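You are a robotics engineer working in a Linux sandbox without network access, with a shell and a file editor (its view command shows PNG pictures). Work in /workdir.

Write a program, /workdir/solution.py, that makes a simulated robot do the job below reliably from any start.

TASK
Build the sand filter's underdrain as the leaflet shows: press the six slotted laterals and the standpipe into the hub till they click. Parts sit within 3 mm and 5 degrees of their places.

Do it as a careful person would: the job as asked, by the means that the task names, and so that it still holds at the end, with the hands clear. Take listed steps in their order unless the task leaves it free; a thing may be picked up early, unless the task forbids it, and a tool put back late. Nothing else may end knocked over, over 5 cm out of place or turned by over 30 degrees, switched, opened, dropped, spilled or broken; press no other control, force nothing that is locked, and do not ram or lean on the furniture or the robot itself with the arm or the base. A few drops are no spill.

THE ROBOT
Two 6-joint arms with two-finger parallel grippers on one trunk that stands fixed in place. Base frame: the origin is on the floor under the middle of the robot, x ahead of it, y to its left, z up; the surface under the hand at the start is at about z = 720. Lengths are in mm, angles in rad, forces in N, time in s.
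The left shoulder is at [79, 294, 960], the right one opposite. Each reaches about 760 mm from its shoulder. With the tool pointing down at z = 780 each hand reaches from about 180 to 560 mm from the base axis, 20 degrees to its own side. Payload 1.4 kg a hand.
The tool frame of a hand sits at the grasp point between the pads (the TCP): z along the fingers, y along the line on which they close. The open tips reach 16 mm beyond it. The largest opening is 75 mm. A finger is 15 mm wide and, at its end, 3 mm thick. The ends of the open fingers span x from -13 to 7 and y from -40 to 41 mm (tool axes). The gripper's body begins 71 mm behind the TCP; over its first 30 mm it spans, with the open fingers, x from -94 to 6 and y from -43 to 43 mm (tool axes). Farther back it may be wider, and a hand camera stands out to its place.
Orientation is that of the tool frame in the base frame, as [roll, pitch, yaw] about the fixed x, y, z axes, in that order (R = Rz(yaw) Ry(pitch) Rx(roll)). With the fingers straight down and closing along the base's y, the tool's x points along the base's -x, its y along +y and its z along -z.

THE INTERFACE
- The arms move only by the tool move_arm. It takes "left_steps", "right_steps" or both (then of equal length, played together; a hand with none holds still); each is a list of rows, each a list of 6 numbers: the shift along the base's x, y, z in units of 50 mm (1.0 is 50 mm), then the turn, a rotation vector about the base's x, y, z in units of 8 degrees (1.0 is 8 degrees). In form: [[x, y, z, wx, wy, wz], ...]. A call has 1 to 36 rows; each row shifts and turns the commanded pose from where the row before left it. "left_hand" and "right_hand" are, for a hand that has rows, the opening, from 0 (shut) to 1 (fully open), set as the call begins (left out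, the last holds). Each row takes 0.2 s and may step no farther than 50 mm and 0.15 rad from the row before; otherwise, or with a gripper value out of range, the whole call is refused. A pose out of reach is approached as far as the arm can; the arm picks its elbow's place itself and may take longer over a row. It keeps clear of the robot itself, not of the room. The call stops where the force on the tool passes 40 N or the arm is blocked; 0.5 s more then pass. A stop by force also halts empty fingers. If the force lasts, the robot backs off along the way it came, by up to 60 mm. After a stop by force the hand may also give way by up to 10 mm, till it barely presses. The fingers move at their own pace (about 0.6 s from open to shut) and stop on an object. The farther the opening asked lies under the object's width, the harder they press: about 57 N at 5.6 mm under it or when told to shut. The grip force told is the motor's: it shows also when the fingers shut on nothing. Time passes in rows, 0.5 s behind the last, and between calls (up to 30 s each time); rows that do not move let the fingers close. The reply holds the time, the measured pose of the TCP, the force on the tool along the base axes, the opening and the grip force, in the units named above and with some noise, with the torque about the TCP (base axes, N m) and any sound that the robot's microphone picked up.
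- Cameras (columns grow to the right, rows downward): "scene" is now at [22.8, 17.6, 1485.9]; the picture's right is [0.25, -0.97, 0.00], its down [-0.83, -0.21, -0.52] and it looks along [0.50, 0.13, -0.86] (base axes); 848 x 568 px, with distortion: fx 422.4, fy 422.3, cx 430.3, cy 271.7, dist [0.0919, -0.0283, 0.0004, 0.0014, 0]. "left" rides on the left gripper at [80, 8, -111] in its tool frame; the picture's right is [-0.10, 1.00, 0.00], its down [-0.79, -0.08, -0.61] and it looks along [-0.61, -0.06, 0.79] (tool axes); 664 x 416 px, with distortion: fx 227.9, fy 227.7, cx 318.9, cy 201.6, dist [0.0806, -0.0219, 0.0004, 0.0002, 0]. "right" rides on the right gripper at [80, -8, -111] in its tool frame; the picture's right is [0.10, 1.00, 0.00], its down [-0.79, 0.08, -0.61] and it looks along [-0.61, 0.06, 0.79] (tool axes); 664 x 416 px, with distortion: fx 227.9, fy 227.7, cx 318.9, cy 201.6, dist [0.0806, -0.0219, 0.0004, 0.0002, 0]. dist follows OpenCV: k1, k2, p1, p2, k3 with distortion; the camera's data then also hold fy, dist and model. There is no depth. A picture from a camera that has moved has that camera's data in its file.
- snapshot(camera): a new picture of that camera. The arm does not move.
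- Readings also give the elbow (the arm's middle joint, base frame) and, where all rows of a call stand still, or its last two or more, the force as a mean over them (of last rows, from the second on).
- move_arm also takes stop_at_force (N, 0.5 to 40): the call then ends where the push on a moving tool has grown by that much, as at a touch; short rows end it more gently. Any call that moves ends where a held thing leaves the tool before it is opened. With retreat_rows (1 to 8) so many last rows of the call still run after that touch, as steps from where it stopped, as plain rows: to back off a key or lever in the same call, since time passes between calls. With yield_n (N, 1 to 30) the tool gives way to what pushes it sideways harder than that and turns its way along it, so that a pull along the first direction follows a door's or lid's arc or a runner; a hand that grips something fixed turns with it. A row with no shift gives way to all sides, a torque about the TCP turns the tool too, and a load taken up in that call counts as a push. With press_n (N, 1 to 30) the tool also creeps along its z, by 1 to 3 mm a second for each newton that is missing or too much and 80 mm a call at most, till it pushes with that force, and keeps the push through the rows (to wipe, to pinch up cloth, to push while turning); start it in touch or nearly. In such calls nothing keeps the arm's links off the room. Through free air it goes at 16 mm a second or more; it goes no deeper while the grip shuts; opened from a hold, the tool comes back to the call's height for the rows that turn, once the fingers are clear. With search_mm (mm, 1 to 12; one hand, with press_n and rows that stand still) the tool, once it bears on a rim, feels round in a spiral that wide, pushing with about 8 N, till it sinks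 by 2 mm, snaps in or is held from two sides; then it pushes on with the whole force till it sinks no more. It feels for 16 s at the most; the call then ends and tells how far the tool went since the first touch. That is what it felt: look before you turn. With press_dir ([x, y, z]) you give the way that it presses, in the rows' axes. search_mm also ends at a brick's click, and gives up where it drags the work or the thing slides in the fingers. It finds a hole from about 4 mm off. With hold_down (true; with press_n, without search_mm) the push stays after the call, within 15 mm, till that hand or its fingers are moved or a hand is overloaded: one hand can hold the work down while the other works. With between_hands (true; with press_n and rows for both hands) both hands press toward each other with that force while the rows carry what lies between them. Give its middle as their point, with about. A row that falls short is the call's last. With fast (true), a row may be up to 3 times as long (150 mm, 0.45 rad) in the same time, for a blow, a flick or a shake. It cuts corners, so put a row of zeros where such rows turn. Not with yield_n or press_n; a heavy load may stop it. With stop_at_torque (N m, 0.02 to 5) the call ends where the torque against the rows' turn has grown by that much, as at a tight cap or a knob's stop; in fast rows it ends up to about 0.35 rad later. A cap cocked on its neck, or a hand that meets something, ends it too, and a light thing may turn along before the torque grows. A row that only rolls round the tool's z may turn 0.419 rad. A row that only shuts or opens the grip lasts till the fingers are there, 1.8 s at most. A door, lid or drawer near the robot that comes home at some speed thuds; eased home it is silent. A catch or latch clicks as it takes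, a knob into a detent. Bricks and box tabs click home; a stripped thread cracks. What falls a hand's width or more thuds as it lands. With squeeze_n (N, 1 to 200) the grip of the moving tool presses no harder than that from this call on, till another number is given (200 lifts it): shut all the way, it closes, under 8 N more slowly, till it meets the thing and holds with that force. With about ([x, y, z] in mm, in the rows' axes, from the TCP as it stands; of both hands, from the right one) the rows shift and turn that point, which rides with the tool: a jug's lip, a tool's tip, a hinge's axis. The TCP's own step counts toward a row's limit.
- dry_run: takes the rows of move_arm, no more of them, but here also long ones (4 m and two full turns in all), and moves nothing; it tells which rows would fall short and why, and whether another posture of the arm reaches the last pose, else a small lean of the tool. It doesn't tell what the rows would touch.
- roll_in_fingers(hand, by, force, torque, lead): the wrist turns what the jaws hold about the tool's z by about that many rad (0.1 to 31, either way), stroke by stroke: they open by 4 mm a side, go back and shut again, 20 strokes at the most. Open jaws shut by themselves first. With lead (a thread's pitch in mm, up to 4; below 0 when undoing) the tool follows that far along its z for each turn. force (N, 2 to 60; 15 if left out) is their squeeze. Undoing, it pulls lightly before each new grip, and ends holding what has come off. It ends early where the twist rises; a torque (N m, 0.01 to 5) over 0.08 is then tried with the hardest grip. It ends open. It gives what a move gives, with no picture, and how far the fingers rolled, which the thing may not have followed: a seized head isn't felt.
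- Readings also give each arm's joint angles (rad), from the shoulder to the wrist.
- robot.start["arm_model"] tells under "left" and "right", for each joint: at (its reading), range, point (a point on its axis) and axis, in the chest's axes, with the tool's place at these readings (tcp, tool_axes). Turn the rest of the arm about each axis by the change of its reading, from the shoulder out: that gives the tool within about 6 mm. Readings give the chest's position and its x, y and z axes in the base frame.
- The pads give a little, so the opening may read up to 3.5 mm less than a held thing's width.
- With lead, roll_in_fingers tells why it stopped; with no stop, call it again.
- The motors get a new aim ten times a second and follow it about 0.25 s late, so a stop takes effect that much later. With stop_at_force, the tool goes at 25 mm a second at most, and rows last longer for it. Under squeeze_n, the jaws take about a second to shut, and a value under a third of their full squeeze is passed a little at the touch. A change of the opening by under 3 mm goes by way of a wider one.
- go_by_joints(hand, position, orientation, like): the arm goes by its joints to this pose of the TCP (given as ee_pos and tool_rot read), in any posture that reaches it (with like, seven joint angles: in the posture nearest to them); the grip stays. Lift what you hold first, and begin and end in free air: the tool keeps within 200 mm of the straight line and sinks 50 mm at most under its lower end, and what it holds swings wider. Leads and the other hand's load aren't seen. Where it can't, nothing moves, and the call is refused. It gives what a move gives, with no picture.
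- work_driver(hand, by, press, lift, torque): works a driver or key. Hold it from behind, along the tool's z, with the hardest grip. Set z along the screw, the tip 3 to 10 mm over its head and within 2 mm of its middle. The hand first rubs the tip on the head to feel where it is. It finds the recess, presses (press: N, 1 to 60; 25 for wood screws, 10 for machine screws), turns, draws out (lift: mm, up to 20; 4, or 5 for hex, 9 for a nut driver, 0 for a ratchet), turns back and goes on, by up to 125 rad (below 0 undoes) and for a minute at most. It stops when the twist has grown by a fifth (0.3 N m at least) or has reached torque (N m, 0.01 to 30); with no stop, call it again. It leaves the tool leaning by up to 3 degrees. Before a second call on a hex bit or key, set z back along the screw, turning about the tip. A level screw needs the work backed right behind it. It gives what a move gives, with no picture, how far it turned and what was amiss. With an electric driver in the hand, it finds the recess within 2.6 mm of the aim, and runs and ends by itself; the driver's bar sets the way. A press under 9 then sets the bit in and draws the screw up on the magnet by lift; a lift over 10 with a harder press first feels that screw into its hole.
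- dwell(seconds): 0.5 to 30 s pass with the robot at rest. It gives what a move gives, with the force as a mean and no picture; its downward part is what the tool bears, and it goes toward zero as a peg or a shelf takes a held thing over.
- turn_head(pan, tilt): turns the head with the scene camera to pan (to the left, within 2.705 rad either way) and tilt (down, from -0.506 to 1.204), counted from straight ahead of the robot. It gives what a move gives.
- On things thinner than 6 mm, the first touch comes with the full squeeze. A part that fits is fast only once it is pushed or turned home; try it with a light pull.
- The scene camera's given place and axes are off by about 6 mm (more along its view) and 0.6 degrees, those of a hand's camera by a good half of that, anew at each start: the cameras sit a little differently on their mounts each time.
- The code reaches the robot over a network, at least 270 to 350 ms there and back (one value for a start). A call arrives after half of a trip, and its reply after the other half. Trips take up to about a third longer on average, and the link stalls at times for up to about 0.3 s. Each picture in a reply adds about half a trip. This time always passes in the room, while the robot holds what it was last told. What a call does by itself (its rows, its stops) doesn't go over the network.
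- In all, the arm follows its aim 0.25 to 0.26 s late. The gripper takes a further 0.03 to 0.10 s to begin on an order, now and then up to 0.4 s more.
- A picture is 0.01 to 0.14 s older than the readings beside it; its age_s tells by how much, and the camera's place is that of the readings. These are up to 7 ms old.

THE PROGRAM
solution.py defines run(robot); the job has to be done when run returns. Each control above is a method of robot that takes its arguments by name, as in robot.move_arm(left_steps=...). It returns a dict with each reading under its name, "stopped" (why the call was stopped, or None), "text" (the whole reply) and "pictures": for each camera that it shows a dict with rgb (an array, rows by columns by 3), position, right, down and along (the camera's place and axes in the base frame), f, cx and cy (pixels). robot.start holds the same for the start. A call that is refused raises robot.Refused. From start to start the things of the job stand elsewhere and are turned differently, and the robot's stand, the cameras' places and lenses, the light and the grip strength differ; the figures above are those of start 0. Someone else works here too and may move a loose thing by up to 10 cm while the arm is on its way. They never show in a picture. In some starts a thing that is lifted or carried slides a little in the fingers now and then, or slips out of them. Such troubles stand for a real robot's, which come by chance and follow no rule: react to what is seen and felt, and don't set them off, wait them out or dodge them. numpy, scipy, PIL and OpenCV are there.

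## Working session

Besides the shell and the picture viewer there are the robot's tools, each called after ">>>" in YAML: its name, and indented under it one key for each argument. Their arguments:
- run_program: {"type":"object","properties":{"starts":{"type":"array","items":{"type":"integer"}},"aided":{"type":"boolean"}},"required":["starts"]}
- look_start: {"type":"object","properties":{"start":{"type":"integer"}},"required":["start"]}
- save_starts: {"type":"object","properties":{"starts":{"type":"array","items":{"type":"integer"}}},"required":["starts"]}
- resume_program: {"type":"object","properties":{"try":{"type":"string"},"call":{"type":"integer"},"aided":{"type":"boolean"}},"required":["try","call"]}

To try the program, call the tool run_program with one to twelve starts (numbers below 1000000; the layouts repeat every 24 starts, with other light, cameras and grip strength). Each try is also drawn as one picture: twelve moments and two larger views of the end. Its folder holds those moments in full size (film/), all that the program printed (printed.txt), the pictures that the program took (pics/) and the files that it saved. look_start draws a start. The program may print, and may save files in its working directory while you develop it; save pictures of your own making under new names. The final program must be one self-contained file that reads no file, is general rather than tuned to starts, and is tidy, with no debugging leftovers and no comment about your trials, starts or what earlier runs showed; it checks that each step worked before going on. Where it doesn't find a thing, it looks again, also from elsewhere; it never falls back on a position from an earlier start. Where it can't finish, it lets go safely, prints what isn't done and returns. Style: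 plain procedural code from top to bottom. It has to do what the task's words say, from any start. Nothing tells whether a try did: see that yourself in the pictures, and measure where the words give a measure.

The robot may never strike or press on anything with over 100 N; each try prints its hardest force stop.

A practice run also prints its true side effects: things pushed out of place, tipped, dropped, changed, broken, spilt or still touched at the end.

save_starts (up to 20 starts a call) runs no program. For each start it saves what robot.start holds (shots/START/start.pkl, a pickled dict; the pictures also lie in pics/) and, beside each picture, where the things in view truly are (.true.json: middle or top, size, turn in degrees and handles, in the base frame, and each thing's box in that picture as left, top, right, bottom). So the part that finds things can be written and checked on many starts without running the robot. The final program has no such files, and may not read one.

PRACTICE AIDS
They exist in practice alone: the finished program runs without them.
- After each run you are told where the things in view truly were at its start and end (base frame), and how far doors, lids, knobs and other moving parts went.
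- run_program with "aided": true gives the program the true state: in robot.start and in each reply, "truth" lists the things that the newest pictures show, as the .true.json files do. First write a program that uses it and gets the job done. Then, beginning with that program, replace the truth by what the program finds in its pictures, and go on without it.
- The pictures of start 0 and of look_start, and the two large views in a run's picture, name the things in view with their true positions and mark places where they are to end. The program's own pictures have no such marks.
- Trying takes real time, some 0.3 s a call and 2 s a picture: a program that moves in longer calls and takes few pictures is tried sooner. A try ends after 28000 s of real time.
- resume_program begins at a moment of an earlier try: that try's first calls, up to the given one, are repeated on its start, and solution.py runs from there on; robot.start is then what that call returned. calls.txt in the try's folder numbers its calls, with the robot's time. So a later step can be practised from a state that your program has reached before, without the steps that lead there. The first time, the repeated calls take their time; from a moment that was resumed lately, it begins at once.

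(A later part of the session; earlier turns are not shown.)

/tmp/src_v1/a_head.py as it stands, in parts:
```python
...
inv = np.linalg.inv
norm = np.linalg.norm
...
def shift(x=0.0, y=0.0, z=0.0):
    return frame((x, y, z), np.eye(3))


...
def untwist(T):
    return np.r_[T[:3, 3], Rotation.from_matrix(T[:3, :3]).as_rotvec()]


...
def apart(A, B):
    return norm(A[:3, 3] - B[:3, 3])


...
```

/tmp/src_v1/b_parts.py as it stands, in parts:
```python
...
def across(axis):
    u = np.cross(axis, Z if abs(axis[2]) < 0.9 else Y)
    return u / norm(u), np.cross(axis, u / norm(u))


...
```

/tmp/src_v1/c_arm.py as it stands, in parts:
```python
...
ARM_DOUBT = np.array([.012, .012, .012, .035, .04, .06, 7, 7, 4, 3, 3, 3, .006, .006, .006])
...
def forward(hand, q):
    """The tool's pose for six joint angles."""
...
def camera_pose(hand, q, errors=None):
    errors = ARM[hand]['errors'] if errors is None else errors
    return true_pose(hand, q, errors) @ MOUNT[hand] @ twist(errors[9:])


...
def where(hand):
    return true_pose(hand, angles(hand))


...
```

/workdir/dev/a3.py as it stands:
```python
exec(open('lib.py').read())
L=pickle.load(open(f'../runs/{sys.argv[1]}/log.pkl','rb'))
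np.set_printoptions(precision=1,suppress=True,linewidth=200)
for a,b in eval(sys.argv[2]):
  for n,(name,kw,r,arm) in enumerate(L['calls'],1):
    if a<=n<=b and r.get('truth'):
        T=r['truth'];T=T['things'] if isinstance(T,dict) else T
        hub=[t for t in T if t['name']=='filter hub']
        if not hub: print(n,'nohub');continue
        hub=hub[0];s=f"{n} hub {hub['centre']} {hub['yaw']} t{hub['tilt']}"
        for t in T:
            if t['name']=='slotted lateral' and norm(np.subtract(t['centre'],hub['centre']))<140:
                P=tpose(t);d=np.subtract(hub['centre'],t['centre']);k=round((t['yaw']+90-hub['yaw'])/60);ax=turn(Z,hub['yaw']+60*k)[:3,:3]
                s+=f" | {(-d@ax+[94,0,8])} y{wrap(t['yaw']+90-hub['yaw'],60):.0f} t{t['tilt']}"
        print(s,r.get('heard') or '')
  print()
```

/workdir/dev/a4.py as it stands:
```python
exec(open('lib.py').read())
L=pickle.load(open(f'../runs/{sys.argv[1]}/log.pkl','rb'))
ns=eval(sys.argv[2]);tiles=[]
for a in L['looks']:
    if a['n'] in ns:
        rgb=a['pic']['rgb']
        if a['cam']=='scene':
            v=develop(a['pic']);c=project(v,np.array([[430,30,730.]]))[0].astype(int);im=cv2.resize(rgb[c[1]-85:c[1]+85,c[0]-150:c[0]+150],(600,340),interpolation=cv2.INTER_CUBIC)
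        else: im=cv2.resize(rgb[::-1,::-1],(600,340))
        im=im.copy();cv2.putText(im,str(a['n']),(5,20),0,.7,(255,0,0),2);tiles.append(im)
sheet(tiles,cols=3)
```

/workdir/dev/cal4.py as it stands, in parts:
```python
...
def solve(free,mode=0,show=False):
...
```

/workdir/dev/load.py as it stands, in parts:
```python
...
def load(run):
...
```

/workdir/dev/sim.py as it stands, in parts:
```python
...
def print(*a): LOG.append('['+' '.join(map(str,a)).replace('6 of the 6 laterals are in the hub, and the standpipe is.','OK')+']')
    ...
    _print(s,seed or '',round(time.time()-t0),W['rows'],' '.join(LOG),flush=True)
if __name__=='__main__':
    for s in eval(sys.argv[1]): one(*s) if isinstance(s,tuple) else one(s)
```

```bash
cd /workdir/dev && cat > b2.py <<'EOF'
exec(open('lib.py').read())
np.set_printoptions(precision=1,suppress=True,linewidth=220)
D={}
for f in sorted(glob.glob('/tmp/sight/*.pkl')):
    for s in pickle.load(open(f,'rb')):
        if s['qual']>.5: D.setdefault((f[11:-4],s['h']),[]).append(s)
def torques(h,q):
    # horizontal lever arms (m) about the pitch joints of: elbow, wrist, hand's middle; and about joint 4, 5
    b,c=q[1]+q[2],q[1]+q[2]+q[3]
    e=264*np.sin(q[1]);w=-60*np.cos(b)+245*np.sin(b);T=forward(h,q);a=q[0]
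    rad=np.array([np.cos(a),np.sin(a),0]);com=T[:3,:3]@[0,0,70]
    hd=74*np.sin(c)+com@rad
    ax4=(cv2.Rodrigues(a*Z)[0]@cv2.Rodrigues(c*Y)[0])[:,0]
    return np.array([e,w,hd,np.cross(com,-Z)@ax4,np.cross(T[:3,:3]@[30,0,0],-Z)@T[:3,2]])/1000
def model(h,s,e,g):
    t=torques(h,s['q'])-[.15,.15,0,0,0]
    sag=np.array([0,g[0]*t[0]+g[1]*t[1]+g[2]*t[2],g[3]*t[1]+g[4]*t[2],g[5]*t[2],g[6]*t[3],g[7]*t[4]])
    return camera_pose(h,s['q']+sag+g[8:14]*s['way']*.01,e)
def res(h,s,e,g):
    cam=model(h,s,e,g);o=shift(z=30*(s['name']=='hub'));pose=cam@s['seen']@o;mid=s['true']@o
    ray=(pose-cam)[:3,3]/apart(pose,cam);r=np.degrees(untwist(inv(mid)@pose)[3:])
    if s['name']!='hub': r[0]=0;r[1]*=.5
    return np.r_[np.array([*across(ray),ray])@(pose-mid)[:3,3],r]
SD=np.array([.5,.5,.9,.4,.4,.4])
keys=[k for k in D if len(D[k])>=9]
def fitall(gmask,doubt=ARM_DOUBT):
    g=np.zeros(14);E={k:np.zeros(15) for k in keys}
    for it in range(6):
        A=np.diag(np.where(gmask,1.,1e12));b=-A@g;keep={}
        for k in keys:
            H=np.diag(1/doubt**2);C=np.zeros((15,14));bb=-H@E[k]
            for s in D[k]:
                r=res(k[1],s,E[k],g)/SD
                Je=np.array([(res(k[1],s,E[k]+d,g)/SD-r)/d.sum() for d in np.diag(doubt*.01)]).T
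                Jg=np.array([(res(k[1],s,E[k],g+d)/SD-r)/d.sum() if m else np.zeros(6) for d,m in zip(np.eye(14)*1e-3,gmask)]).T
                w=1/np.sqrt(1+(r/(2 if it else 100))**2)
                H+=Je.T@(Je*w[:,None]);C+=Je.T@(Jg*w[:,None]);bb-=Je.T@(w*r);A+=Jg.T@(Jg*w[:,None]);b-=Jg.T@(w*r)
            A-=C.T@np.linalg.solve(H,C);b-=C.T@np.linalg.solve(H,bb);keep[k]=H,C,bb
        dg=np.linalg.solve(A,b);g+=dg
        for k in keys: H,C,bb=keep[k];E[k]+=np.linalg.solve(H,bb-C@dg)
    R=np.array([res(k[1],s,E[k],g) for k in keys for s in D[k]])
    np.set_printoptions(precision=3);print('g',g,'\n sd',np.sqrt(np.diag(inv(A))),'\n rms',R.std(0),'mad',1.48*np.median(abs(R),0));np.set_printoptions(precision=1)
    return E,g
if __name__=='__main__':
  for m in (np.zeros(14,bool),np.ones(14,bool)):
    E,g=fitall(m)
    for k in keys: print(k,len(D[k]),E[k]*np.repeat([1000,1,1000],[6,6,3]),np.array([res(k[1],s,E[k],g) for s in D[k]]).std(0))
EOF
OMP_NUM_THREADS=1 timeout 550 python b2.py
```

```text
g [0. 0. 0. 0. 0. 0. 0. 0. 0. 0. 0. 0. 0. 0.] 
 sd [0. 0. 0. 0. 0. 0. 0. 0. 0. 0. 0. 0. 0. 0.] 
 rms [1.322 0.813 1.301 0.331 0.31  0.356] mad [0.935 0.718 1.262 0.241 0.371 0.3  ]
('015_start0', 'left') 20 [-0.7  2.9  6.1 21.5 10.3  6.4  9.   1.9  1.5  3.   0.9  7.1 -5.1  2.6  0.3] [0.8 0.6 1.2 0.3 0.2 0.3]
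('015_start0', 'right') 15 [16.4  2.3  5.2  6.9 32.6 57.3  5.7 -4.   3.5  0.6 -4.9  1.2 -6.1 -5.8 -4.1] [1.2 0.4 0.8 0.2 0.3 0.4]
('016_start1', 'left') 9 [  1.3  -3.5  -4.7  86.5  34.8 -69.1  21.   10.7  -5.7  -1.7  -2.8   0.2  -2.8   6.2   5. ] [0.9 1.1 1.5 0.2 0.3 0.3]
('016_start1', 'right') 10 [  5.7   0.9  14.5  37.6 -19.5 -10.   15.6  -7.4   0.3   2.    0.2  -4.3  -4.7  -8.   -7.5] [0.6 1.2 1.1 0.4 0.2 0.3]
('016_start2', 'left') 30 [-11.7   9.2   8.6 -73.1 -16.2  -5.8 -11.7   3.2   7.8  -1.7  -1.7  -9.6 -10.1   3.5   3.5] [2.4 0.9 1.2 0.3 0.3 0.3]
('016_start2', 'right') 15 [ 14.9   3.4  17.9 -31.9  27.4  43.2   2.1  -3.7   6.3   2.5  -1.2  -1.3  -6.2  -6.7  -6.1] [1.  0.6 0.9 0.2 0.3 0.3]
('016_start5', 'left') 13 [  4.9  -6.8  17.5  46.8  20.8 -32.6  15.9   4.   -1.6   0.7   3.2  -3.2  -1.9  10.4   7.2] [0.7 0.7 1.2 0.2 0.3 0.4]
('016_start5', 'right') 9 [ -4.4   7.6  -2.5 -14.1 -30.8 -18.   -1.3  -5.5   1.1   0.9  -0.9  -4.9 -12.2  -5.   -4.6] [0.7 0.9 1.  0.3 0.2 0.3]
('016_start6', 'left') 23 [ -12.6   -0.6   12.9    0.1  -16.  -109.7    7.     6.8    3.4   -3.3   -1.9   -0.2   -1.3    0.4    1. ] [1.1 1.  1.  0.3 0.3 0.3]
('016_start6', 'right') 17 [ 21.6  17.8 -20.7  79.6  36.6  -1.1  16.4  -3.8   0.5  -1.4  -2.6  -2.6  -6.5  -5.4  -3.2] [1.  0.9 1.4 0.3 0.3 0.4]
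('016_start7', 'left') 20 [-1.5  3.5  6.6 29.5  4.9 88.6 10.5 -0.6  0.  -2.5  5.2 -1.7 -2.9  4.8  6.5] [0.8 0.8 2.1 0.3 0.3 0.3]
('016_start7', 'right') 18 [11.4  7.7 -1.9 12.5 21.7 67.2  6.8 -3.7  0.7  0.4 -5.4 -0.3  4.  -9.7 -6.8] [1.3 0.5 1.3 0.4 0.3 0.6]
g [ 0.056 -0.061 -0.062  0.083  0.102 -0.009 -0.023  0.338 -0.25  -0.117 -0.008 -0.017 -0.13  -0.089] 
 sd [0.005 0.019 0.016 0.017 0.03  0.03  0.024 0.083 0.012 0.013 0.012 0.02  0.022 0.046] 
 rms [0.955 0.56  1.144 0.325 0.291 0.328] mad [0.438 0.417 0.975 0.159 0.278 0.299]
('015_start0', 'left') 20 [-0.  -7.6  6.5 24.2 12.7  8.1  9.8  1.4 -4.5  3.3  2.8  6.9 -3.3  1.6 -0.6] [0.4 0.3 1.  0.2 0.1 0.2]
('015_start0', 'right') 15 [11.5 -7.7 -4.1 21.4 32.9 52.9  5.1 -1.2 -5.6 -0.1 -2.2  0.1 -6.1 -3.4 -1.8] [0.5 0.3 0.7 0.2 0.2 0.4]
('016_start1', 'left') 9 [  6.6  -6.6  -6.8  84.   37.5 -64.1  20.4   8.1  -9.2  -1.1  -1.3  -0.3  -1.6   4.4   3.3] [0.7 0.8 0.8 0.1 0.3 0.2]
('016_start1', 'right') 10 [  3.2  -4.    9.7  45.6 -21.1 -13.5  17.2  -5.4  -3.5   2.3   0.2  -5.1  -4.4  -8.2  -7.9] [0.3 0.6 0.7 0.4 0.2 0.2]
('016_start2', 'left') 30 [-10.2  -1.3   1.8 -60.9 -14.6  -4.6 -11.    2.    1.   -1.3  -0.7 -10.   -8.9   2.2   2.3] [2.2 0.9 1.2 0.3 0.3 0.2]
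('016_start2', 'right') 15 [  8.9  -7.4   7.9 -16.8  27.4  38.8   1.3  -0.6  -2.1   1.8   0.3  -2.4  -5.8  -3.6  -3.4] [0.4 0.4 1.  0.3 0.3 0.3]
('016_start5', 'left') 13 [  6.6 -12.2  15.2  51.6  20.8 -30.3  17.3   2.2  -4.2   0.9   2.9  -3.7  -0.5   8.8   5.8] [0.4 0.4 0.8 0.2 0.3 0.3]
('016_start5', 'right') 9 [ -4.4   0.7  -6.4 -12.  -33.3 -16.8  -0.9  -5.1  -3.9   0.3   0.5  -5.5 -10.6  -4.8  -4. ] [0.4 0.4 0.7 0.3 0.2 0.2]
('016_start6', 'left') 23 [  -9.7  -11.1    5.9    7.3  -12.4 -105.9    6.4    5.6   -1.9   -2.8   -2.     0.9    1.7   -1.9   -1.1] [0.3 0.6 0.8 0.3 0.2 0.3]
('016_start6', 'right') 17 [ 15.7   6.3 -29.   90.   33.7  -6.3  16.1  -0.9  -8.9  -1.6  -0.2  -3.8  -4.7  -2.8  -1.2] [0.8 0.6 1.4 0.3 0.3 0.5]
('016_start7', 'left') 20 [-1.1 -4.   1.2 37.3  5.6 89.7 10.8 -1.7 -4.3 -2.   5.2 -1.9 -2.7  3.   4.8] [0.4 0.4 2.1 0.3 0.3 0.3]
('016_start7', 'right') 18 [ 6.6 -3.3  2.5 10.1 19.6 61.8  6.5 -1.7 -3.9 -0.3 -4.1 -0.   6.6 -6.9 -4.3] [0.4 0.5 0.9 0.3 0.3 0.5]
```

```bash
cd /workdir/dev && cat > b3.py <<'EOF'
__name__='x';exec(open('b2.py').read())
m=np.zeros(14,bool);m[8:]=True
E,g=fitall(m)
m[[0,3]]=True
E2,g2=fitall(m)
for k in [keys[i] for i in (2,3,4,8,9,10,11)]:
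    print(k)
    for s in D[k]:
        r=res(k[1],s,E2[k],g2)
        if abs(r/SD).max()>2.5 or s['held']:
            o=shift(z=30*(s['name']=='hub'))
            print('  ',s['n'],s['name'],'held'*s['held'],f"{s['qual']:.2f}",r,'used-loose',((s['used']-s['seen'])@o)[:3,3],'d',int(norm(s['seen'][:3,3])),'q',s['q'],s['way'])
EOF
OMP_NUM_THREADS=1 timeout 550 python b3.py
```

```text
g [ 0.     0.     0.     0.     0.     0.     0.     0.    -0.277 -0.106 -0.046 -0.038 -0.109 -0.103] 
 sd [0.    0.    0.    0.    0.    0.    0.    0.    0.012 0.012 0.011 0.02  0.022 0.045] 
 rms [1.035 0.642 1.259 0.343 0.315 0.327] mad [0.574 0.511 1.153 0.24  0.39  0.283]
g [ 0.037  0.     0.     0.026  0.     0.     0.     0.    -0.271 -0.105 -0.011 -0.053 -0.099 -0.084] 
 sd [0.005 0.    0.    0.007 0.    0.    0.    0.    0.012 0.012 0.012 0.02  0.022 0.045] 
 rms [1.023 0.573 1.2   0.322 0.311 0.323] mad [0.469 0.402 1.068 0.218 0.317 0.28 ]
('016_start1', 'left')
   20 hub  0.66 [ 0.3  0.1 -1.3 -0.2  1.1 -0. ] used-loose [0. 0. 0.] d 252 q [-1.1  1.   0.8  1.  -0.3  0.6] [-1.  1. -1.  1. -1. -1.]
   23 hub  0.67 [-1.4 -1.6  0.3  0.1  1.2  0.4] used-loose [ 0. -0.  0.] d 236 q [-1.   0.5  1.9  0.1 -0.6 -1.1] [ 1. -1.  1. -1. -1. -1.]
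   72 hub held 0.64 [ 0.5  0.7  1.4  0.1  0.6 -0.1] used-loose [ 0.3 -0.  -0.6] d 299 q [-0.5  1.   1.1  0.8  0.3  1. ] [ 1.  1. -1.  1.  1.  1.]
('016_start1', 'right')
   30 hub  0.67 [ 0.6 -0.1 -1.4  1.1  0.6  0.3] used-loose [ 0. -0. -0.] d 245 q [0.8 0.9 1.2 1.2 0.7 1.3] [ 1.  1. -1.  1.  1.  1.]
   40 hub  0.67 [ 0.1 -0.9 -0.1  1.1  0.1 -0.3] used-loose [-0. -0.  0.] d 245 q [0.8 0.3 2.1 0.1 0.6 1.3] [-1. -1.  1. -1.  1.  1.]
   75 hub held 0.60 [-0.1  1.1  0.7 -0.2  0.3  0.3] used-loose [-0.5  0.  -1.2] d 302 q [ 0.2  0.9  1.2  1.  -0.4 -1.4] [-1.  1. -1.  1. -1. -1.]
   107 hub held 0.61 [ 0.4 -0.1  0.6  0.5 -0.  -0.3] used-loose [-0.2 -0.  -0.4] d 303 q [ 0.2  0.9  1.1  1.  -0.4 -1.4] [ 1.  1. -1.  1.  1.  1.]
('016_start2', 'left')
   11 hub  0.64 [-6.8 -1.2  1.4  0.1  0.7  0. ] used-loose [-0.  0. -0.] d 224 q [-0.4  1.3  0.4  1.4  0.5  0.7] [ 1.  1. -1.  1.  1.  1.]
   14 hub  0.64 [-1.5  0.3 -0.6  0.7  0.7 -0.2] used-loose [ 0. -0.  0.] d 243 q [-0.9  0.9  1.1  1.3 -0.7 -1.2] [-1. -1.  1. -1. -1. -1.]
   32 hub  0.62 [-9.1 -2.6  1.9  0.1  0.5  0. ] used-loose [-0. -0.  0.] d 223 q [-0.4  1.4  0.4  1.5  0.5  0.7] [ 1.  1. -1.  1.  1.  1.]
   51 hub  0.63 [ 3.4  3.5 -2.   0.4  0.7 -0.4] used-loose [0. 0. 0.] d 217 q [-0.6  1.3  0.4  1.4  0.  -1. ] [ 1.  1. -1.  1.  1. -1.]
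   54 hub  0.64 [ 2.4 -0.5 -0.3  0.5  0.5 -0.1] used-loose [-0.  0. -0.] d 244 q [-0.4  1.1  0.9  1.5  0.8  1.3] [ 1. -1.  1.  1.  1.  1.]
   132 hub held 0.62 [ 0.4  0.1  0.4  0.2  0.5 -0.3] used-loose [ 0.  -0.  -0.1] d 304 q [-0.3  0.9  1.2  1.   0.4  1.3] [-1.  1. -1.  1.  1.  1.]
   213 hub held 0.61 [ 0.1  1.1 -2.8  0.4 -0.2  0.3] used-loose [-0.  0.  0.] d 297 q [-0.3  0.9  1.3  0.9  0.4  1.3] [-1. -1.  1.  1.  1.  1.]
   274 lateral  0.74 [-1.3 -0.7 -0.5  0.   0.2  0.1] used-loose [0. 0. 0.] d 192 q [0.6 0.7 1.8 0.3 0.2 0.3] [ 1.  1. -1. -1. -1. -1.]
   293 hub held 0.61 [ 0.4 -0.1 -2.6 -0.   0.4 -0.3] used-loose [ 0. -0. -0.] d 301 q [-0.3  0.9  1.3  0.9  0.4  1.3] [-1.  1. -1.  1.  1.  1.]
   346 hub  0.62 [-1.1  0.2 -2.8  0.   0.7 -0. ] used-loose [-0. -0.  0.] d 293 q [-0.2  1.1  0.9  1.2  0.9  1.5] [-1.  1. -1.  1.  1.  1.]
('016_start6', 'left')
   68 lateral  0.75 [-0.3  0.3 -2.3  0.   0.2  0.3] used-loose [ 0.  -0.   0.1] d 223 q [-0.2  0.5  1.8  0.4 -0.2 -0.3] [-1.  1.  1. -1. -1. -1.]
   92 hub held 0.66 [-0.2  0.8 -0.9  0.3 -0.1  0.5] used-loose [-0.1  0.   0.4] d 290 q [-0.2  1.1  0.9  1.1  0.4  1.5] [-1.  1. -1.  1.  1.  1.]
   126 hub held 0.69 [0.1 0.6 0.4 0.3 0.  0.5] used-loose [-0.  0.  0.] d 290 q [-0.2  1.1  0.9  1.1  0.4  1.5] [-1.  1. -1.  1.  1. -1.]
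   229 hub held 0.64 [-0.1 -0.  -0.4  0.7 -0.2 -0.5] used-loose [-0.1  0.1  0.6] d 296 q [-0.3  1.2  0.7  1.1  0.4  1.4] [-1.  1. -1.  1.  1.  1.]
   313 hub held 0.62 [-0.6 -0.4 -1.5  0.2  0.2  0.1] used-loose [-0. -0.  0.] d 287 q [-0.2  1.1  0.8  1.   0.6  1.4] [-1. -1.  1.  1.  1.  1.]
('016_start6', 'right')
   57 hub  0.62 [-0.6 -1.3  0.8  0.2  0.7  0.2] used-loose [ 0. -0.  0.] d 242 q [0.8 0.5 1.9 0.  0.5 1.2] [ 1. -1.  1. -1.  1.  1.]
   63 hub  0.63 [ 0.2  1.3  2.2 -0.1  0.7  0.4] used-loose [ 0.  0. -0.] d 258 q [ 0.4  0.9  1.1  0.8 -0.3  0.9] [-1.  1. -1.  1.  1.  1.]
   95 hub held 0.64 [ 2.  -0.4 -0.1  0.  -0.2 -0.3] used-loose [ 0.2 -0.1  0.6] d 292 q [ 0.4  1.2  0.6  1.1 -0.4 -1.1] [ 1.  1. -1.  1. -1. -1.]
   129 hub held 0.60 [ 1.8  0.1 -4.4  0.1 -0.4 -1.1] used-loose [ 0.3 -0.2  1. ] d 289 q [ 0.4  1.2  0.6  1.1 -0.4 -1.1] [ 1.  1. -1.  1. -1.  1.]
   160 hub held 0.59 [ 0.6 -0.7  1.3 -0.1 -0.1 -0.9] used-loose [-0.1 -0.1 -0.2] d 293 q [ 0.4  1.2  0.6  1.1 -0.4 -1.1] [ 1.  1. -1.  1.  1.  1.]
   232 hub held 0.64 [-0.4  0.8 -1.7 -0.7  0.4 -0.7] used-loose [0.  0.  0.1] d 297 q [ 0.3  1.1  0.8  1.  -0.4 -1.2] [ 1.  1. -1.  1. -1. -1.]
   316 hub held 0.59 [-0.7  0.4 -1.5  0.2  0.4  0.5] used-loose [-0. -0. -0.] d 297 q [ 0.3  1.1  0.9  1.  -0.4 -1.2] [ 1.  1. -1.  1. -1. -1.]
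('016_start7', 'left')
   10 hub  0.57 [-1.2  0.2 -0.5  0.2  1.1 -0.1] used-loose [-0.  0. -0.] d 240 q [-0.9  0.9  1.2  1.2 -0.7 -1.4] [-1.  1. -1.  1. -1. -1.]
   71 hub held 0.55 [ 1.5  0.8  0.   0.3  0.3 -0.2] used-loose [ 0.1 -0.   0.2] d 296 q [-0.1  0.5  1.9  0.8  0.4  1.8] [ 1. -1. -1.  1.  1.  1.]
   130 hub held 0.57 [ 0.2  0.8  2.6 -0.5 -0.1 -0.2] used-loose [ 0.3 -0.  -0.7] d 303 q [-0.1  0.4  2.1  0.3  0.3  0.7] [-1. -1. -1.  1.  1.  1.]
   192 hub held 0.59 [-0.7  0.2  0.8 -0.2 -0.  -0.2] used-loose [ 0.1 -0.  -0.3] d 299 q [-0.1  0.4  2.1  0.3  0.3  0.7] [-1. -1. -1.  1.  1.  1.]
   273 hub held 0.54 [-1.3 -0.3 -7.9 -0.1 -0.2  0.9] used-loose [-0.2 -0.   0.4] d 286 q [-0.3  0.7  1.5  0.7  0.4  1.2] [-1. -1. -1.  1.  1.  1.]
('016_start7', 'right')
   35 hub  0.68 [-0.5 -0.5 -1.5  0.7  1.  -0.2] used-loose [ 0. -0.  0.] d 237 q [1.1 1.  0.9 1.  0.6 1.2] [ 1. -1.  1. -1.  1.  1.]
   74 hub held 0.60 [ 0.7  0.2  0.5 -0.3  0.5 -0.1] used-loose [-0.1 -0.  -0.3] d 296 q [ 0.5  0.7  1.6  0.5 -0.3 -0.6] [-1.  1. -1.  1. -1. -1.]
   133 hub held 0.65 [-1.2 -0.  -2.7 -0.2  0.9  1.4] used-loose [-0.  -0.   0.1] d 290 q [ 0.6  0.8  1.4  1.  -0.3 -1.7] [ 1.  1. -1.  1. -1. -1.]
   195 hub held 0.65 [-0.5  0.  -2.3 -0.2  0.8  1.2] used-loose [-0.1 -0.   0.1] d 290 q [ 0.6  0.8  1.4  1.  -0.3 -1.7] [ 1.  1. -1.  1. -1. -1.]
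   276 hub held 0.62 [ 0.7  0.5 -2.   0.5 -0.1  0.3] used-loose [-0. -0.  0.] d 294 q [ 0.4  0.8  1.4  0.8 -0.4 -1.2] [ 1.  1. -1.  1. -1. -1.]
```

```bash
cd /workdir/dev && grep -n "press\b\|pressed" ../runs/016_start6/printed.txt | cut -c1-60 | head -8; grep -n "press\b\|pressed" ../runs/016_start7/printed.txt | cut -c1-60; python a3.py 016_start1 "[(91,99),(114,122)]"
```

```text
44:[111   272] press l [-23.    3.4   1.4   0.5   0.1   0.2]
52:[119   283]   pressed 0 0 depth 30.9
63:[144   326] press l [-25.1  -0.1  -0.9  -0.3   0.1   0.2]
72:[152   337]   pressed True 1 depth 13.9
80:[168   365] press l [ 0.6  1.1 -1.5  0.1  0.3 -0. ] F[-2.
86:[173   371]   pressed True 1 depth 2.3
113:[250   530] press l [-23.5   3.6   0.6   0.3  -0.    0.2
123:[258   541]   pressed True 2 depth 0.0
35:[ 90   223] press l [-23.4  -0.7   0.5  -0.    0.2  -0.1]
42:[ 96   232]   pressed True 2 depth 1.7
82:[211   466] press l [-26.3  -0.3  -1.2  -0.2   0.2   0.1]
90:[218   476]   pressed True 2 depth 3.5
117:[291   634] press l [-24.8   0.6   0.5   0.1  -0.1  -0.2
125:[298   644]   pressed True 1 depth 10.0
133:[314   672] press l [-24.9  -1.5  -0.5  -0.3  -0.1   0.1
142:[323   685]   pressed 0 0 depth 11.3
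91 hub [445.0, -74.0, 749.0] -26.0 t0 | [-25.3   0.3   0. ] y0 t89 | [-25.5  -3.7   0. ] y-1 t89 
92 hub [445.0, -74.0, 749.0] -26.0 t0 | [-19.2   0.9   1. ] y0 t90 | [-17.6  -4.2   0. ] y-1 t90 
93 hub [445.0, -73.0, 749.0] -26.0 t0 | [-13.4  -1.5   0. ] y0 t89 | [-16.4  -2.3   0. ] y-1 t89 
94 hub [445.0, -69.0, 749.0] -25.0 t0 | [-2.2  1.4  1. ] y-1 t90 | [-14.3   1.4  -1. ] y-1 t89 
95 hub [445.0, -68.0, 749.0] -26.0 t0 | [-0.3 -0.4  1. ] y0 t90 | [-14.3  -0.4  -1. ] y-1 t89 snap
96 hub [446.0, -68.0, 749.0] -26.0 t1 | [-0.3 -0.4  1. ] y0 t89 | [-14.2   0.6  -1. ] y-1 t89 
97 hub [446.0, -68.0, 749.0] -26.0 t1 | [-0.3 -0.4  1. ] y0 t89 | [-13.2   0.5  -1. ] y-1 t89 
98 hub [446.0, -68.0, 749.0] -26.0 t0 | [-0.3 -0.4  1. ] y0 t89 | [-13.2   0.5   0. ] y-1 t89 
99 hub [446.0, -68.0, 749.0] -26.0 t0 | [-0.3 -0.4  1. ] y0 t90 | [-13.2   0.5   0. ] y-1 t89 

114 hub [447.0, -73.0, 749.0] -26.0 t0 | [-0.3 -1.4  1. ] y0 t90 | [-22.3  -0.9   0. ] y0 t90 
115 hub [447.0, -73.0, 749.0] -25.0 t0 | [-0.3  0.2  1. ] y-1 t90 | [-15.5  -0.5  -1. ] y0 t90 
116 hub [447.0, -73.0, 749.0] -25.0 t0 | [-0.3  0.2  1. ] y0 t90 | [-14.5  -0.5  -1. ] y-1 t89 
117 hub [447.0, -72.0, 749.0] -25.0 t0 | [-0.3  1.2  0. ] y0 t90 | [-14.5  -0.5  -1. ] y-1 t89 
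118 hub [448.0, -71.0, 749.0] -25.0 t0 | [-0.3  0.2  0. ] y0 t90 | [-14.4   0.4  -1. ] y-1 t89 
119 hub [449.0, -70.0, 749.0] -25.0 t0 | [-0.4 -0.8  0. ] y0 t90 | [-13.4   0.4  -1. ] y-1 t89 
120 hub [449.0, -69.0, 749.0] -25.0 t0 | [-0.3  0.2  0. ] y0 t90 | [-13.4   0.4  -1. ] y-1 t89 
121 hub [449.0, -69.0, 749.0] -25.0 t0 | [-0.3  0.2  0. ] y0 t90 | [-12.3   1.3  -1. ] y-1 t90 
122 hub [449.0, -68.0, 749.0] -25.0 t0 | [-0.3  0.2  0. ] y0 t90 | [-13.3   1.4   0. ] y-1 t90 
```

```bash
cd /workdir/dev && python a3.py 016_start7 "[(291,298),(314,323)]" | sed 's/| \[-0.[0-9] [^|]*|/|/;s/| \[-0.[0-9] [^|]*|/|/;s/| \[-0.[0-9] [^|]*|/|/;s/| \[-0.[0-9] [^|]*|/|/' | cut -c1-220; python a3.py 016_start6 "[(111,119),(144,152),(168,173)]"; sed -n 117,142p ../runs/016_start7/printed.txt | cut -c1-170
```

```text
291 hub [401.0, 36.0, 749.0] 149.0 t0 | [-29.1   4.9   4. ] y1 t90 | [-0.  -0.5  0. ] y0 t90 | [-27.   -2.1   1. ] y0 t90 
292 hub [401.0, 36.0, 749.0] 149.0 t0 | [-24.1   4.9   5. ] y1 t90 | [-0.  -0.5  0. ] y0 t90 | [-21.   1.  -1.] y0 t90 
293 hub [401.0, 36.0, 749.0] 149.0 t0 | [-16.1   5.1   4. ] y1 t89 | [-0.  -0.5  0. ] y0 t90 | [-0.  -0.5  0. ] y0 t90 | [-15.   -0.9   1. ] y0 t90 
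294 hub [402.0, 34.0, 749.0] 150.0 t0 | [-16.   5.   2.] y0 t89 | [-1.  -0.6  0. ] y0 t90 | [0.4 0.2 0. ] y0 t90 | [ 0.4 -0.2  0. ] y0 t90 | [-7. -0.  0.] y0 t90 
295 hub [402.0, 29.0, 749.0] 150.0 t0 | [-16.   6.   3.] y0 t89 | [-0.   1.2  0. ] y0 t90 | [0.4 0.2 0. ] y0 t90 | [0. 1. 0.] y0 t90 snap
296 hub [403.0, 30.0, 749.0] 150.0 t1 | [-16.   5.   3.] y1 t89 | [-1.   0.6  1. ] y0 t90 | [-0.   1.2 -1. ] y0 t91 | [-1.  1.  1.] y0 t90 
297 hub [403.0, 30.0, 750.0] 149.0 t1 | [-16.1   3.1   2. ] y2 t89 | [-0.  -0.5 -2. ] y0 t91 | [-0.   0.4  0. ] y0 t90 
298 hub [403.0, 30.0, 750.0] 149.0 t1 | [-16.1   3.1   2. ] y2 t89 | [-0.  -0.5 -2. ] y0 t91 | [-0.   0.4  0. ] y0 t90 

314 hub [405.0, 32.0, 750.0] 149.0 t1 | [-29.1   1.9   1. ] y1 t90 | [-1.  -1.1 -1. ] y0 t90 | [-0.  -0.5 -1. ] y0 t90 | [-0.   0.4  1. ] y0 t89 
315 hub [405.0, 32.0, 750.0] 149.0 t1 | [-22.  -0.   0.] y1 t90 | [-1.  -1.1 -1. ] y0 t90 | [-0.  -0.5 -1. ] y0 t90 | [-0.   0.4  1. ] y0 t89 
316 hub [405.0, 32.0, 750.0] 149.0 t1 | [-16.1   7.1   3. ] y1 t90 | [-1.  -1.1 -1. ] y0 t90 | [-0.  -0.5 -1. ] y0 t90 | [-0.   0.4  1. ] y0 t89 
317 hub [405.0, 32.0, 750.0] 149.0 t1 | [-16.1   7.1   2. ] y1 t90 | [-1.  -1.1 -1. ] y0 t90 | [-0.  -0.5 -1. ] y0 t90 | [-0.   0.4  1. ] y0 t89 
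318 hub [405.0, 32.0, 750.0] 149.0 t1 | [-16.1   7.1   2. ] y1 t89 | [-0.  -0.5 -1. ] y0 t90 | [-0.   0.4  1. ] y0 t89 
319 hub [404.0, 32.0, 750.0] 149.0 t1 | [-16.2   8.1   2. ] y1 t89 | [-0.  -0.5  0. ] y0 t90 | [-0.  -0.6  1. ] y0 t89 
320 hub [404.0, 31.0, 749.0] 149.0 t1 | [-16.1   7.1   3. ] y2 t89 | [-0.  -0.5  1. ] y0 t90 | [-0.  -0.6  1. ] y0 t89 
321 hub [404.0, 29.0, 749.0] 149.0 t1 | [-16.1   7.1   2. ] y1 t89 | [-0.  -0.5  1. ] y0 t90 | [-0.  -0.6  1. ] y0 t89 
322 hub [404.0, 29.0, 749.0] 149.0 t1 | [-15.1   7.1   2. ] y1 t89 | [0.5 0.4 0. ] y0 t90 | [-1.   0.3  1. ] y0 t90 
323 hub [404.0, 28.0, 749.0] 149.0 t0 | [-16.1   7.1   2. ] y1 t89 | [-0.  -0.5  0. ] y0 t90 | [-0.   0.4  1. ] y0 t90 

111 hub [497.0, 63.0, 749.0] -31.0 t0 | [-24.1   2.9  -7. ] y1 t90 | [-23.9  -4.1   3. ] y-1 t90 
112 hub [497.0, 63.0, 749.0] -31.0 t0 | [-24.1   2.9  -7. ] y1 t90 | [-17.9  -4.    2. ] y-1 t90 
113 hub [497.0, 63.0, 749.0] -30.0 t0 | [-16.   3.  -7.] y0 t90 | [-16.  -2.   2.] y-2 t89 
114 hub [497.0, 63.0, 749.0] -30.0 t0 | [-16.   3.  -7.] y0 t90 | [-16.  -2.   2.] y-3 t89 
115 hub [498.0, 63.0, 749.0] -30.0 t0 | [-16.   2.  -7.] y0 t90 | [-16.  -1.   2.] y-2 t89 
116 hub [498.0, 63.0, 749.0] -30.0 t0 | [-16.   2.  -7.] y0 t90 | [-16.  -2.   1.] y-3 t89 
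117 hub [498.0, 63.0, 749.0] -30.0 t0 | [-16.   2.  -7.] y0 t90 | [-16.  -2.   1.] y-3 t89 
118 hub [498.0, 63.0, 749.0] -30.0 t0 | [-16.   2.  -7.] y0 t90 | [-16.  -2.   1.] y-3 t89 
119 hub [498.0, 63.0, 749.0] -30.0 t0 | [-16.   2.  -7.] y0 t90 | [-16.  -2.   1.] y-3 t89 

144 hub [498.0, 63.0, 749.0] -30.0 t0 | [-24.  -1.   1.] y1 t90 | [-28.  -5.   5.] y-1 t90 
145 hub [498.0, 63.0, 749.0] -30.0 t0 | [-18.  -2.   1.] y1 t90 | [-20.  -3.   4.] y-1 t90 
146 hub [498.0, 63.0, 749.0] -29.0 t0 | [-13.   -0.1   1. ] y0 t90 | [-16.1  -2.1   3. ] y-2 t90 
147 hub [498.0, 68.0, 750.0] -29.0 t1 | [-1.  -0.3  1. ] y0 t89 | [-16.1  -2.1   3. ] y-2 t90 
148 hub [499.0, 69.0, 750.0] -29.0 t1 | [-1.  -0.3  2. ] y0 t89 | [-16.1  -2.1   2. ] y-2 t90 
149 hub [499.0, 69.0, 750.0] -29.0 t1 | [-0.  -0.4  2. ] y0 t89 | [-16.   -1.1   2. ] y-3 t90 snap
150 hub [499.0, 69.0, 750.0] -29.0 t1 | [-0.   0.6  2. ] y0 t89 | [-16.   -1.1   2. ] y-3 t90 
151 hub [501.0, 69.0, 751.0] -29.0 t2 | [-0.   0.6  4. ] y0 t88 | [-16.   -1.1   1. ] y-3 t90 
152 hub [502.0, 69.0, 751.0] -29.0 t2 | [-0.  -0.4  4. ] y0 t88 | [-16.   -0.1   1. ] y-3 t90 

168 hub [500.0, 62.0, 749.0] -29.0 t0 | [-1.   0.7  1. ] y0 t90 | [-23.1  -4.    3. ] y-1 t90 
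169 hub [500.0, 62.0, 749.0] -29.0 t0 | [-1.   0.7  1. ] y0 t90 | [-15.   -0.1   3. ] y-1 t90 
170 hub [500.0, 62.0, 749.0] -29.0 t0 | [-1.   0.7  0. ] y0 t90 | [-13.    0.9   1. ] y-1 t90 
171 hub [499.0, 61.0, 749.0] -29.0 t0 | [-0.   0.6  0. ] y0 t90 | [-4.   0.7  1. ] y-1 t90 
172 hub [499.0, 61.0, 749.0] -29.0 t0 | [-0.   0.6  0. ] y0 t90 | [-0.   0.6  0. ] y-1 t90 snap
173 hub [499.0, 61.0, 749.0] -29.0 t0 | [-1.   0.7  0. ] y0 t90 | [-0.   0.6  0. ] y-1 t90 

[291   634] press l [-24.8   0.6   0.5   0.1  -0.1  -0.2] F[-2.8 -3.4  1.1] r [-25.4   0.6   0.7   0.1   0.2   0.2] F[-2.5  4.6  0.7]
[292   636]      l [-19.5   1.9   1.7   0.2  -0.2  -0.1] F[-2.  -3.8  0.4] r [-18.7   3.3  -2.1   0.8   0.4  -0.1] F[-2.5  4.5  1.2]
[293   637]      l [-11.8   1.9   0.3   0.3   0.3   0.5] F[-2.1 -3.3  1.4] r [-13.    1.4  -0.3   0.1   0.3   0. ] F[-2.8  3.3  1.8]
[294   639]      l [-9.1  0.8 -0.9  0.3  0.3  0.1] F[-2.9 -4.3  1.7] r [-6.8  0.7 -0.2 -0.2 -0.1  0.4] F[-4.1  4.8  1.8]
[295   639]    heard snap
[295   640]      l [-3.7  1.4 -0.6  0.5 -0.1 -0.5] F[-2.8 -4.   1.5] r [-4.2  0.5 -0.  -0.2 -0.2  0.2] F[-5.5  5.2  1. ]
[296   642]      l [-3.3  1.6 -0.5 -0.1 -0.   0.6] F[-7.7 -4.4  0.5] r [-3.2  0.4  0.2  0.4  0.1  0.2] F[-8.4  5.4  1. ]
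[297   643]      l [-2.9  1.4 -0.7 -0.2  0.1  0.6] F[-9.2 -2.7  1.6] r [-2.3 -0.3  1.2  0.4 -0.  -0.2] F[-9.6  2.3  3. ]
[298   644]   pressed True 1 depth 10.0
[299   646]   draw_back 14 -> 25.5
[300   648]   draw_back 14 -> 27.3
[302   652]   draw_back 30 -> 32.8
[303   655]   back_out ['left'] q0.71
[306   659]   sight hub q0.53 moved [9.8 1.5 4.4] err [ 2.8 10.4  3.4] yaw 0.9 ttilt 1
[309   664]   grip left q0.71 [ 0.1 -0.1 -0.1  0.  -0.   0. ] err [-3.3  6.6  2.3] yaw -0.2 ttilt 90
[314   672]   creep left [-1.5 -0.1 -0.6]
[314   672] press l [-24.9  -1.5  -0.5  -0.3  -0.1   0.1] F[-1.6  0.7  2.4] r [ 0.6  0.7 -1.1  0.2  0.1  0. ] F[-2.9  3.3  1.6]
[315   673]      l [-18.6  -2.9  -1.2  -0.3   0.   -0.1] F[-1.6 -5.   1.4] r [ 0.3  0.5 -1.2  0.1  0.2  0.1] F[-2.3  3.3  0.8]
[316   675]      l [-12.5   4.    1.    0.4  -0.   -0. ] F[-1.5 -4.2  1.2] r [ 0.7 -0.3 -0.7 -0.   0.1  0.1] F[-3.3  3.9  0.9]
[317   676]      l [-11.4   4.3   0.5   0.3   0.4   0.5] F[-4.6 -5.   2.3] r [ 1.  -0.1 -0.6  0.1  0.   0. ] F[-2.   2.5  0.5]
[318   678]      l [-10.4   4.1   0.3   0.4   0.6   0.4] F[-7.1 -2.3  3.1] r [ 1.6 -0.2 -0.4 -0.  -0.   0.1] F[-4.8  0.5  0.6]
[319   679]      l [-9.2  3.9  0.   0.5  0.7  0.3] F[-8.8  0.6  2.5] r [ 2.1 -0.3  0.6 -0.  -0.2  0.1] F[-5.4 -0.1  0.1]
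[320   680]      l [-8.   3.6  0.1  0.4  0.7  0.5] F[-11.1   1.3   2.5] r [ 1.4  0.1  0.1  0.1 -0.1  0. ] F[-4.7 -1.9  0.1]
[321   682]      l [-5.1  2.5  0.   0.6  0.5  0.1] F[-11.7   3.4   2.8] r [-0.3 -0.1 -0.1  0.2 -0.1 -0.1] F[-6.3 -0.8  0.7]
[322   684]      l [-3.3  1.7  0.3  0.6  0.4 -0.1] F[-13.2   0.5   1.8] r [-0.7  0.6 -0.6  0.3 -0.  -0.1] F[-7.8 -1.2  0.2]
[323   685]   pressed 0 0 depth 11.3
```

```bash
cd /workdir/dev && python - <<'EOF'
exec(open('lib.py').read())
L=pickle.load(open('../runs/016_start7/log.pkl','rb'))
print([(a['n'],a['cam']) for a in L['looks'] if a['n']>270])
EOF
python a4.py 016_start7 "[273,276,279,287,301,306,309,77,85]"
```

```text
[(273, 'left'), (276, 'right'), (279, 'left'), (287, 'right'), (301, 'scene'), (306, 'left'), (309, 'left')]
```

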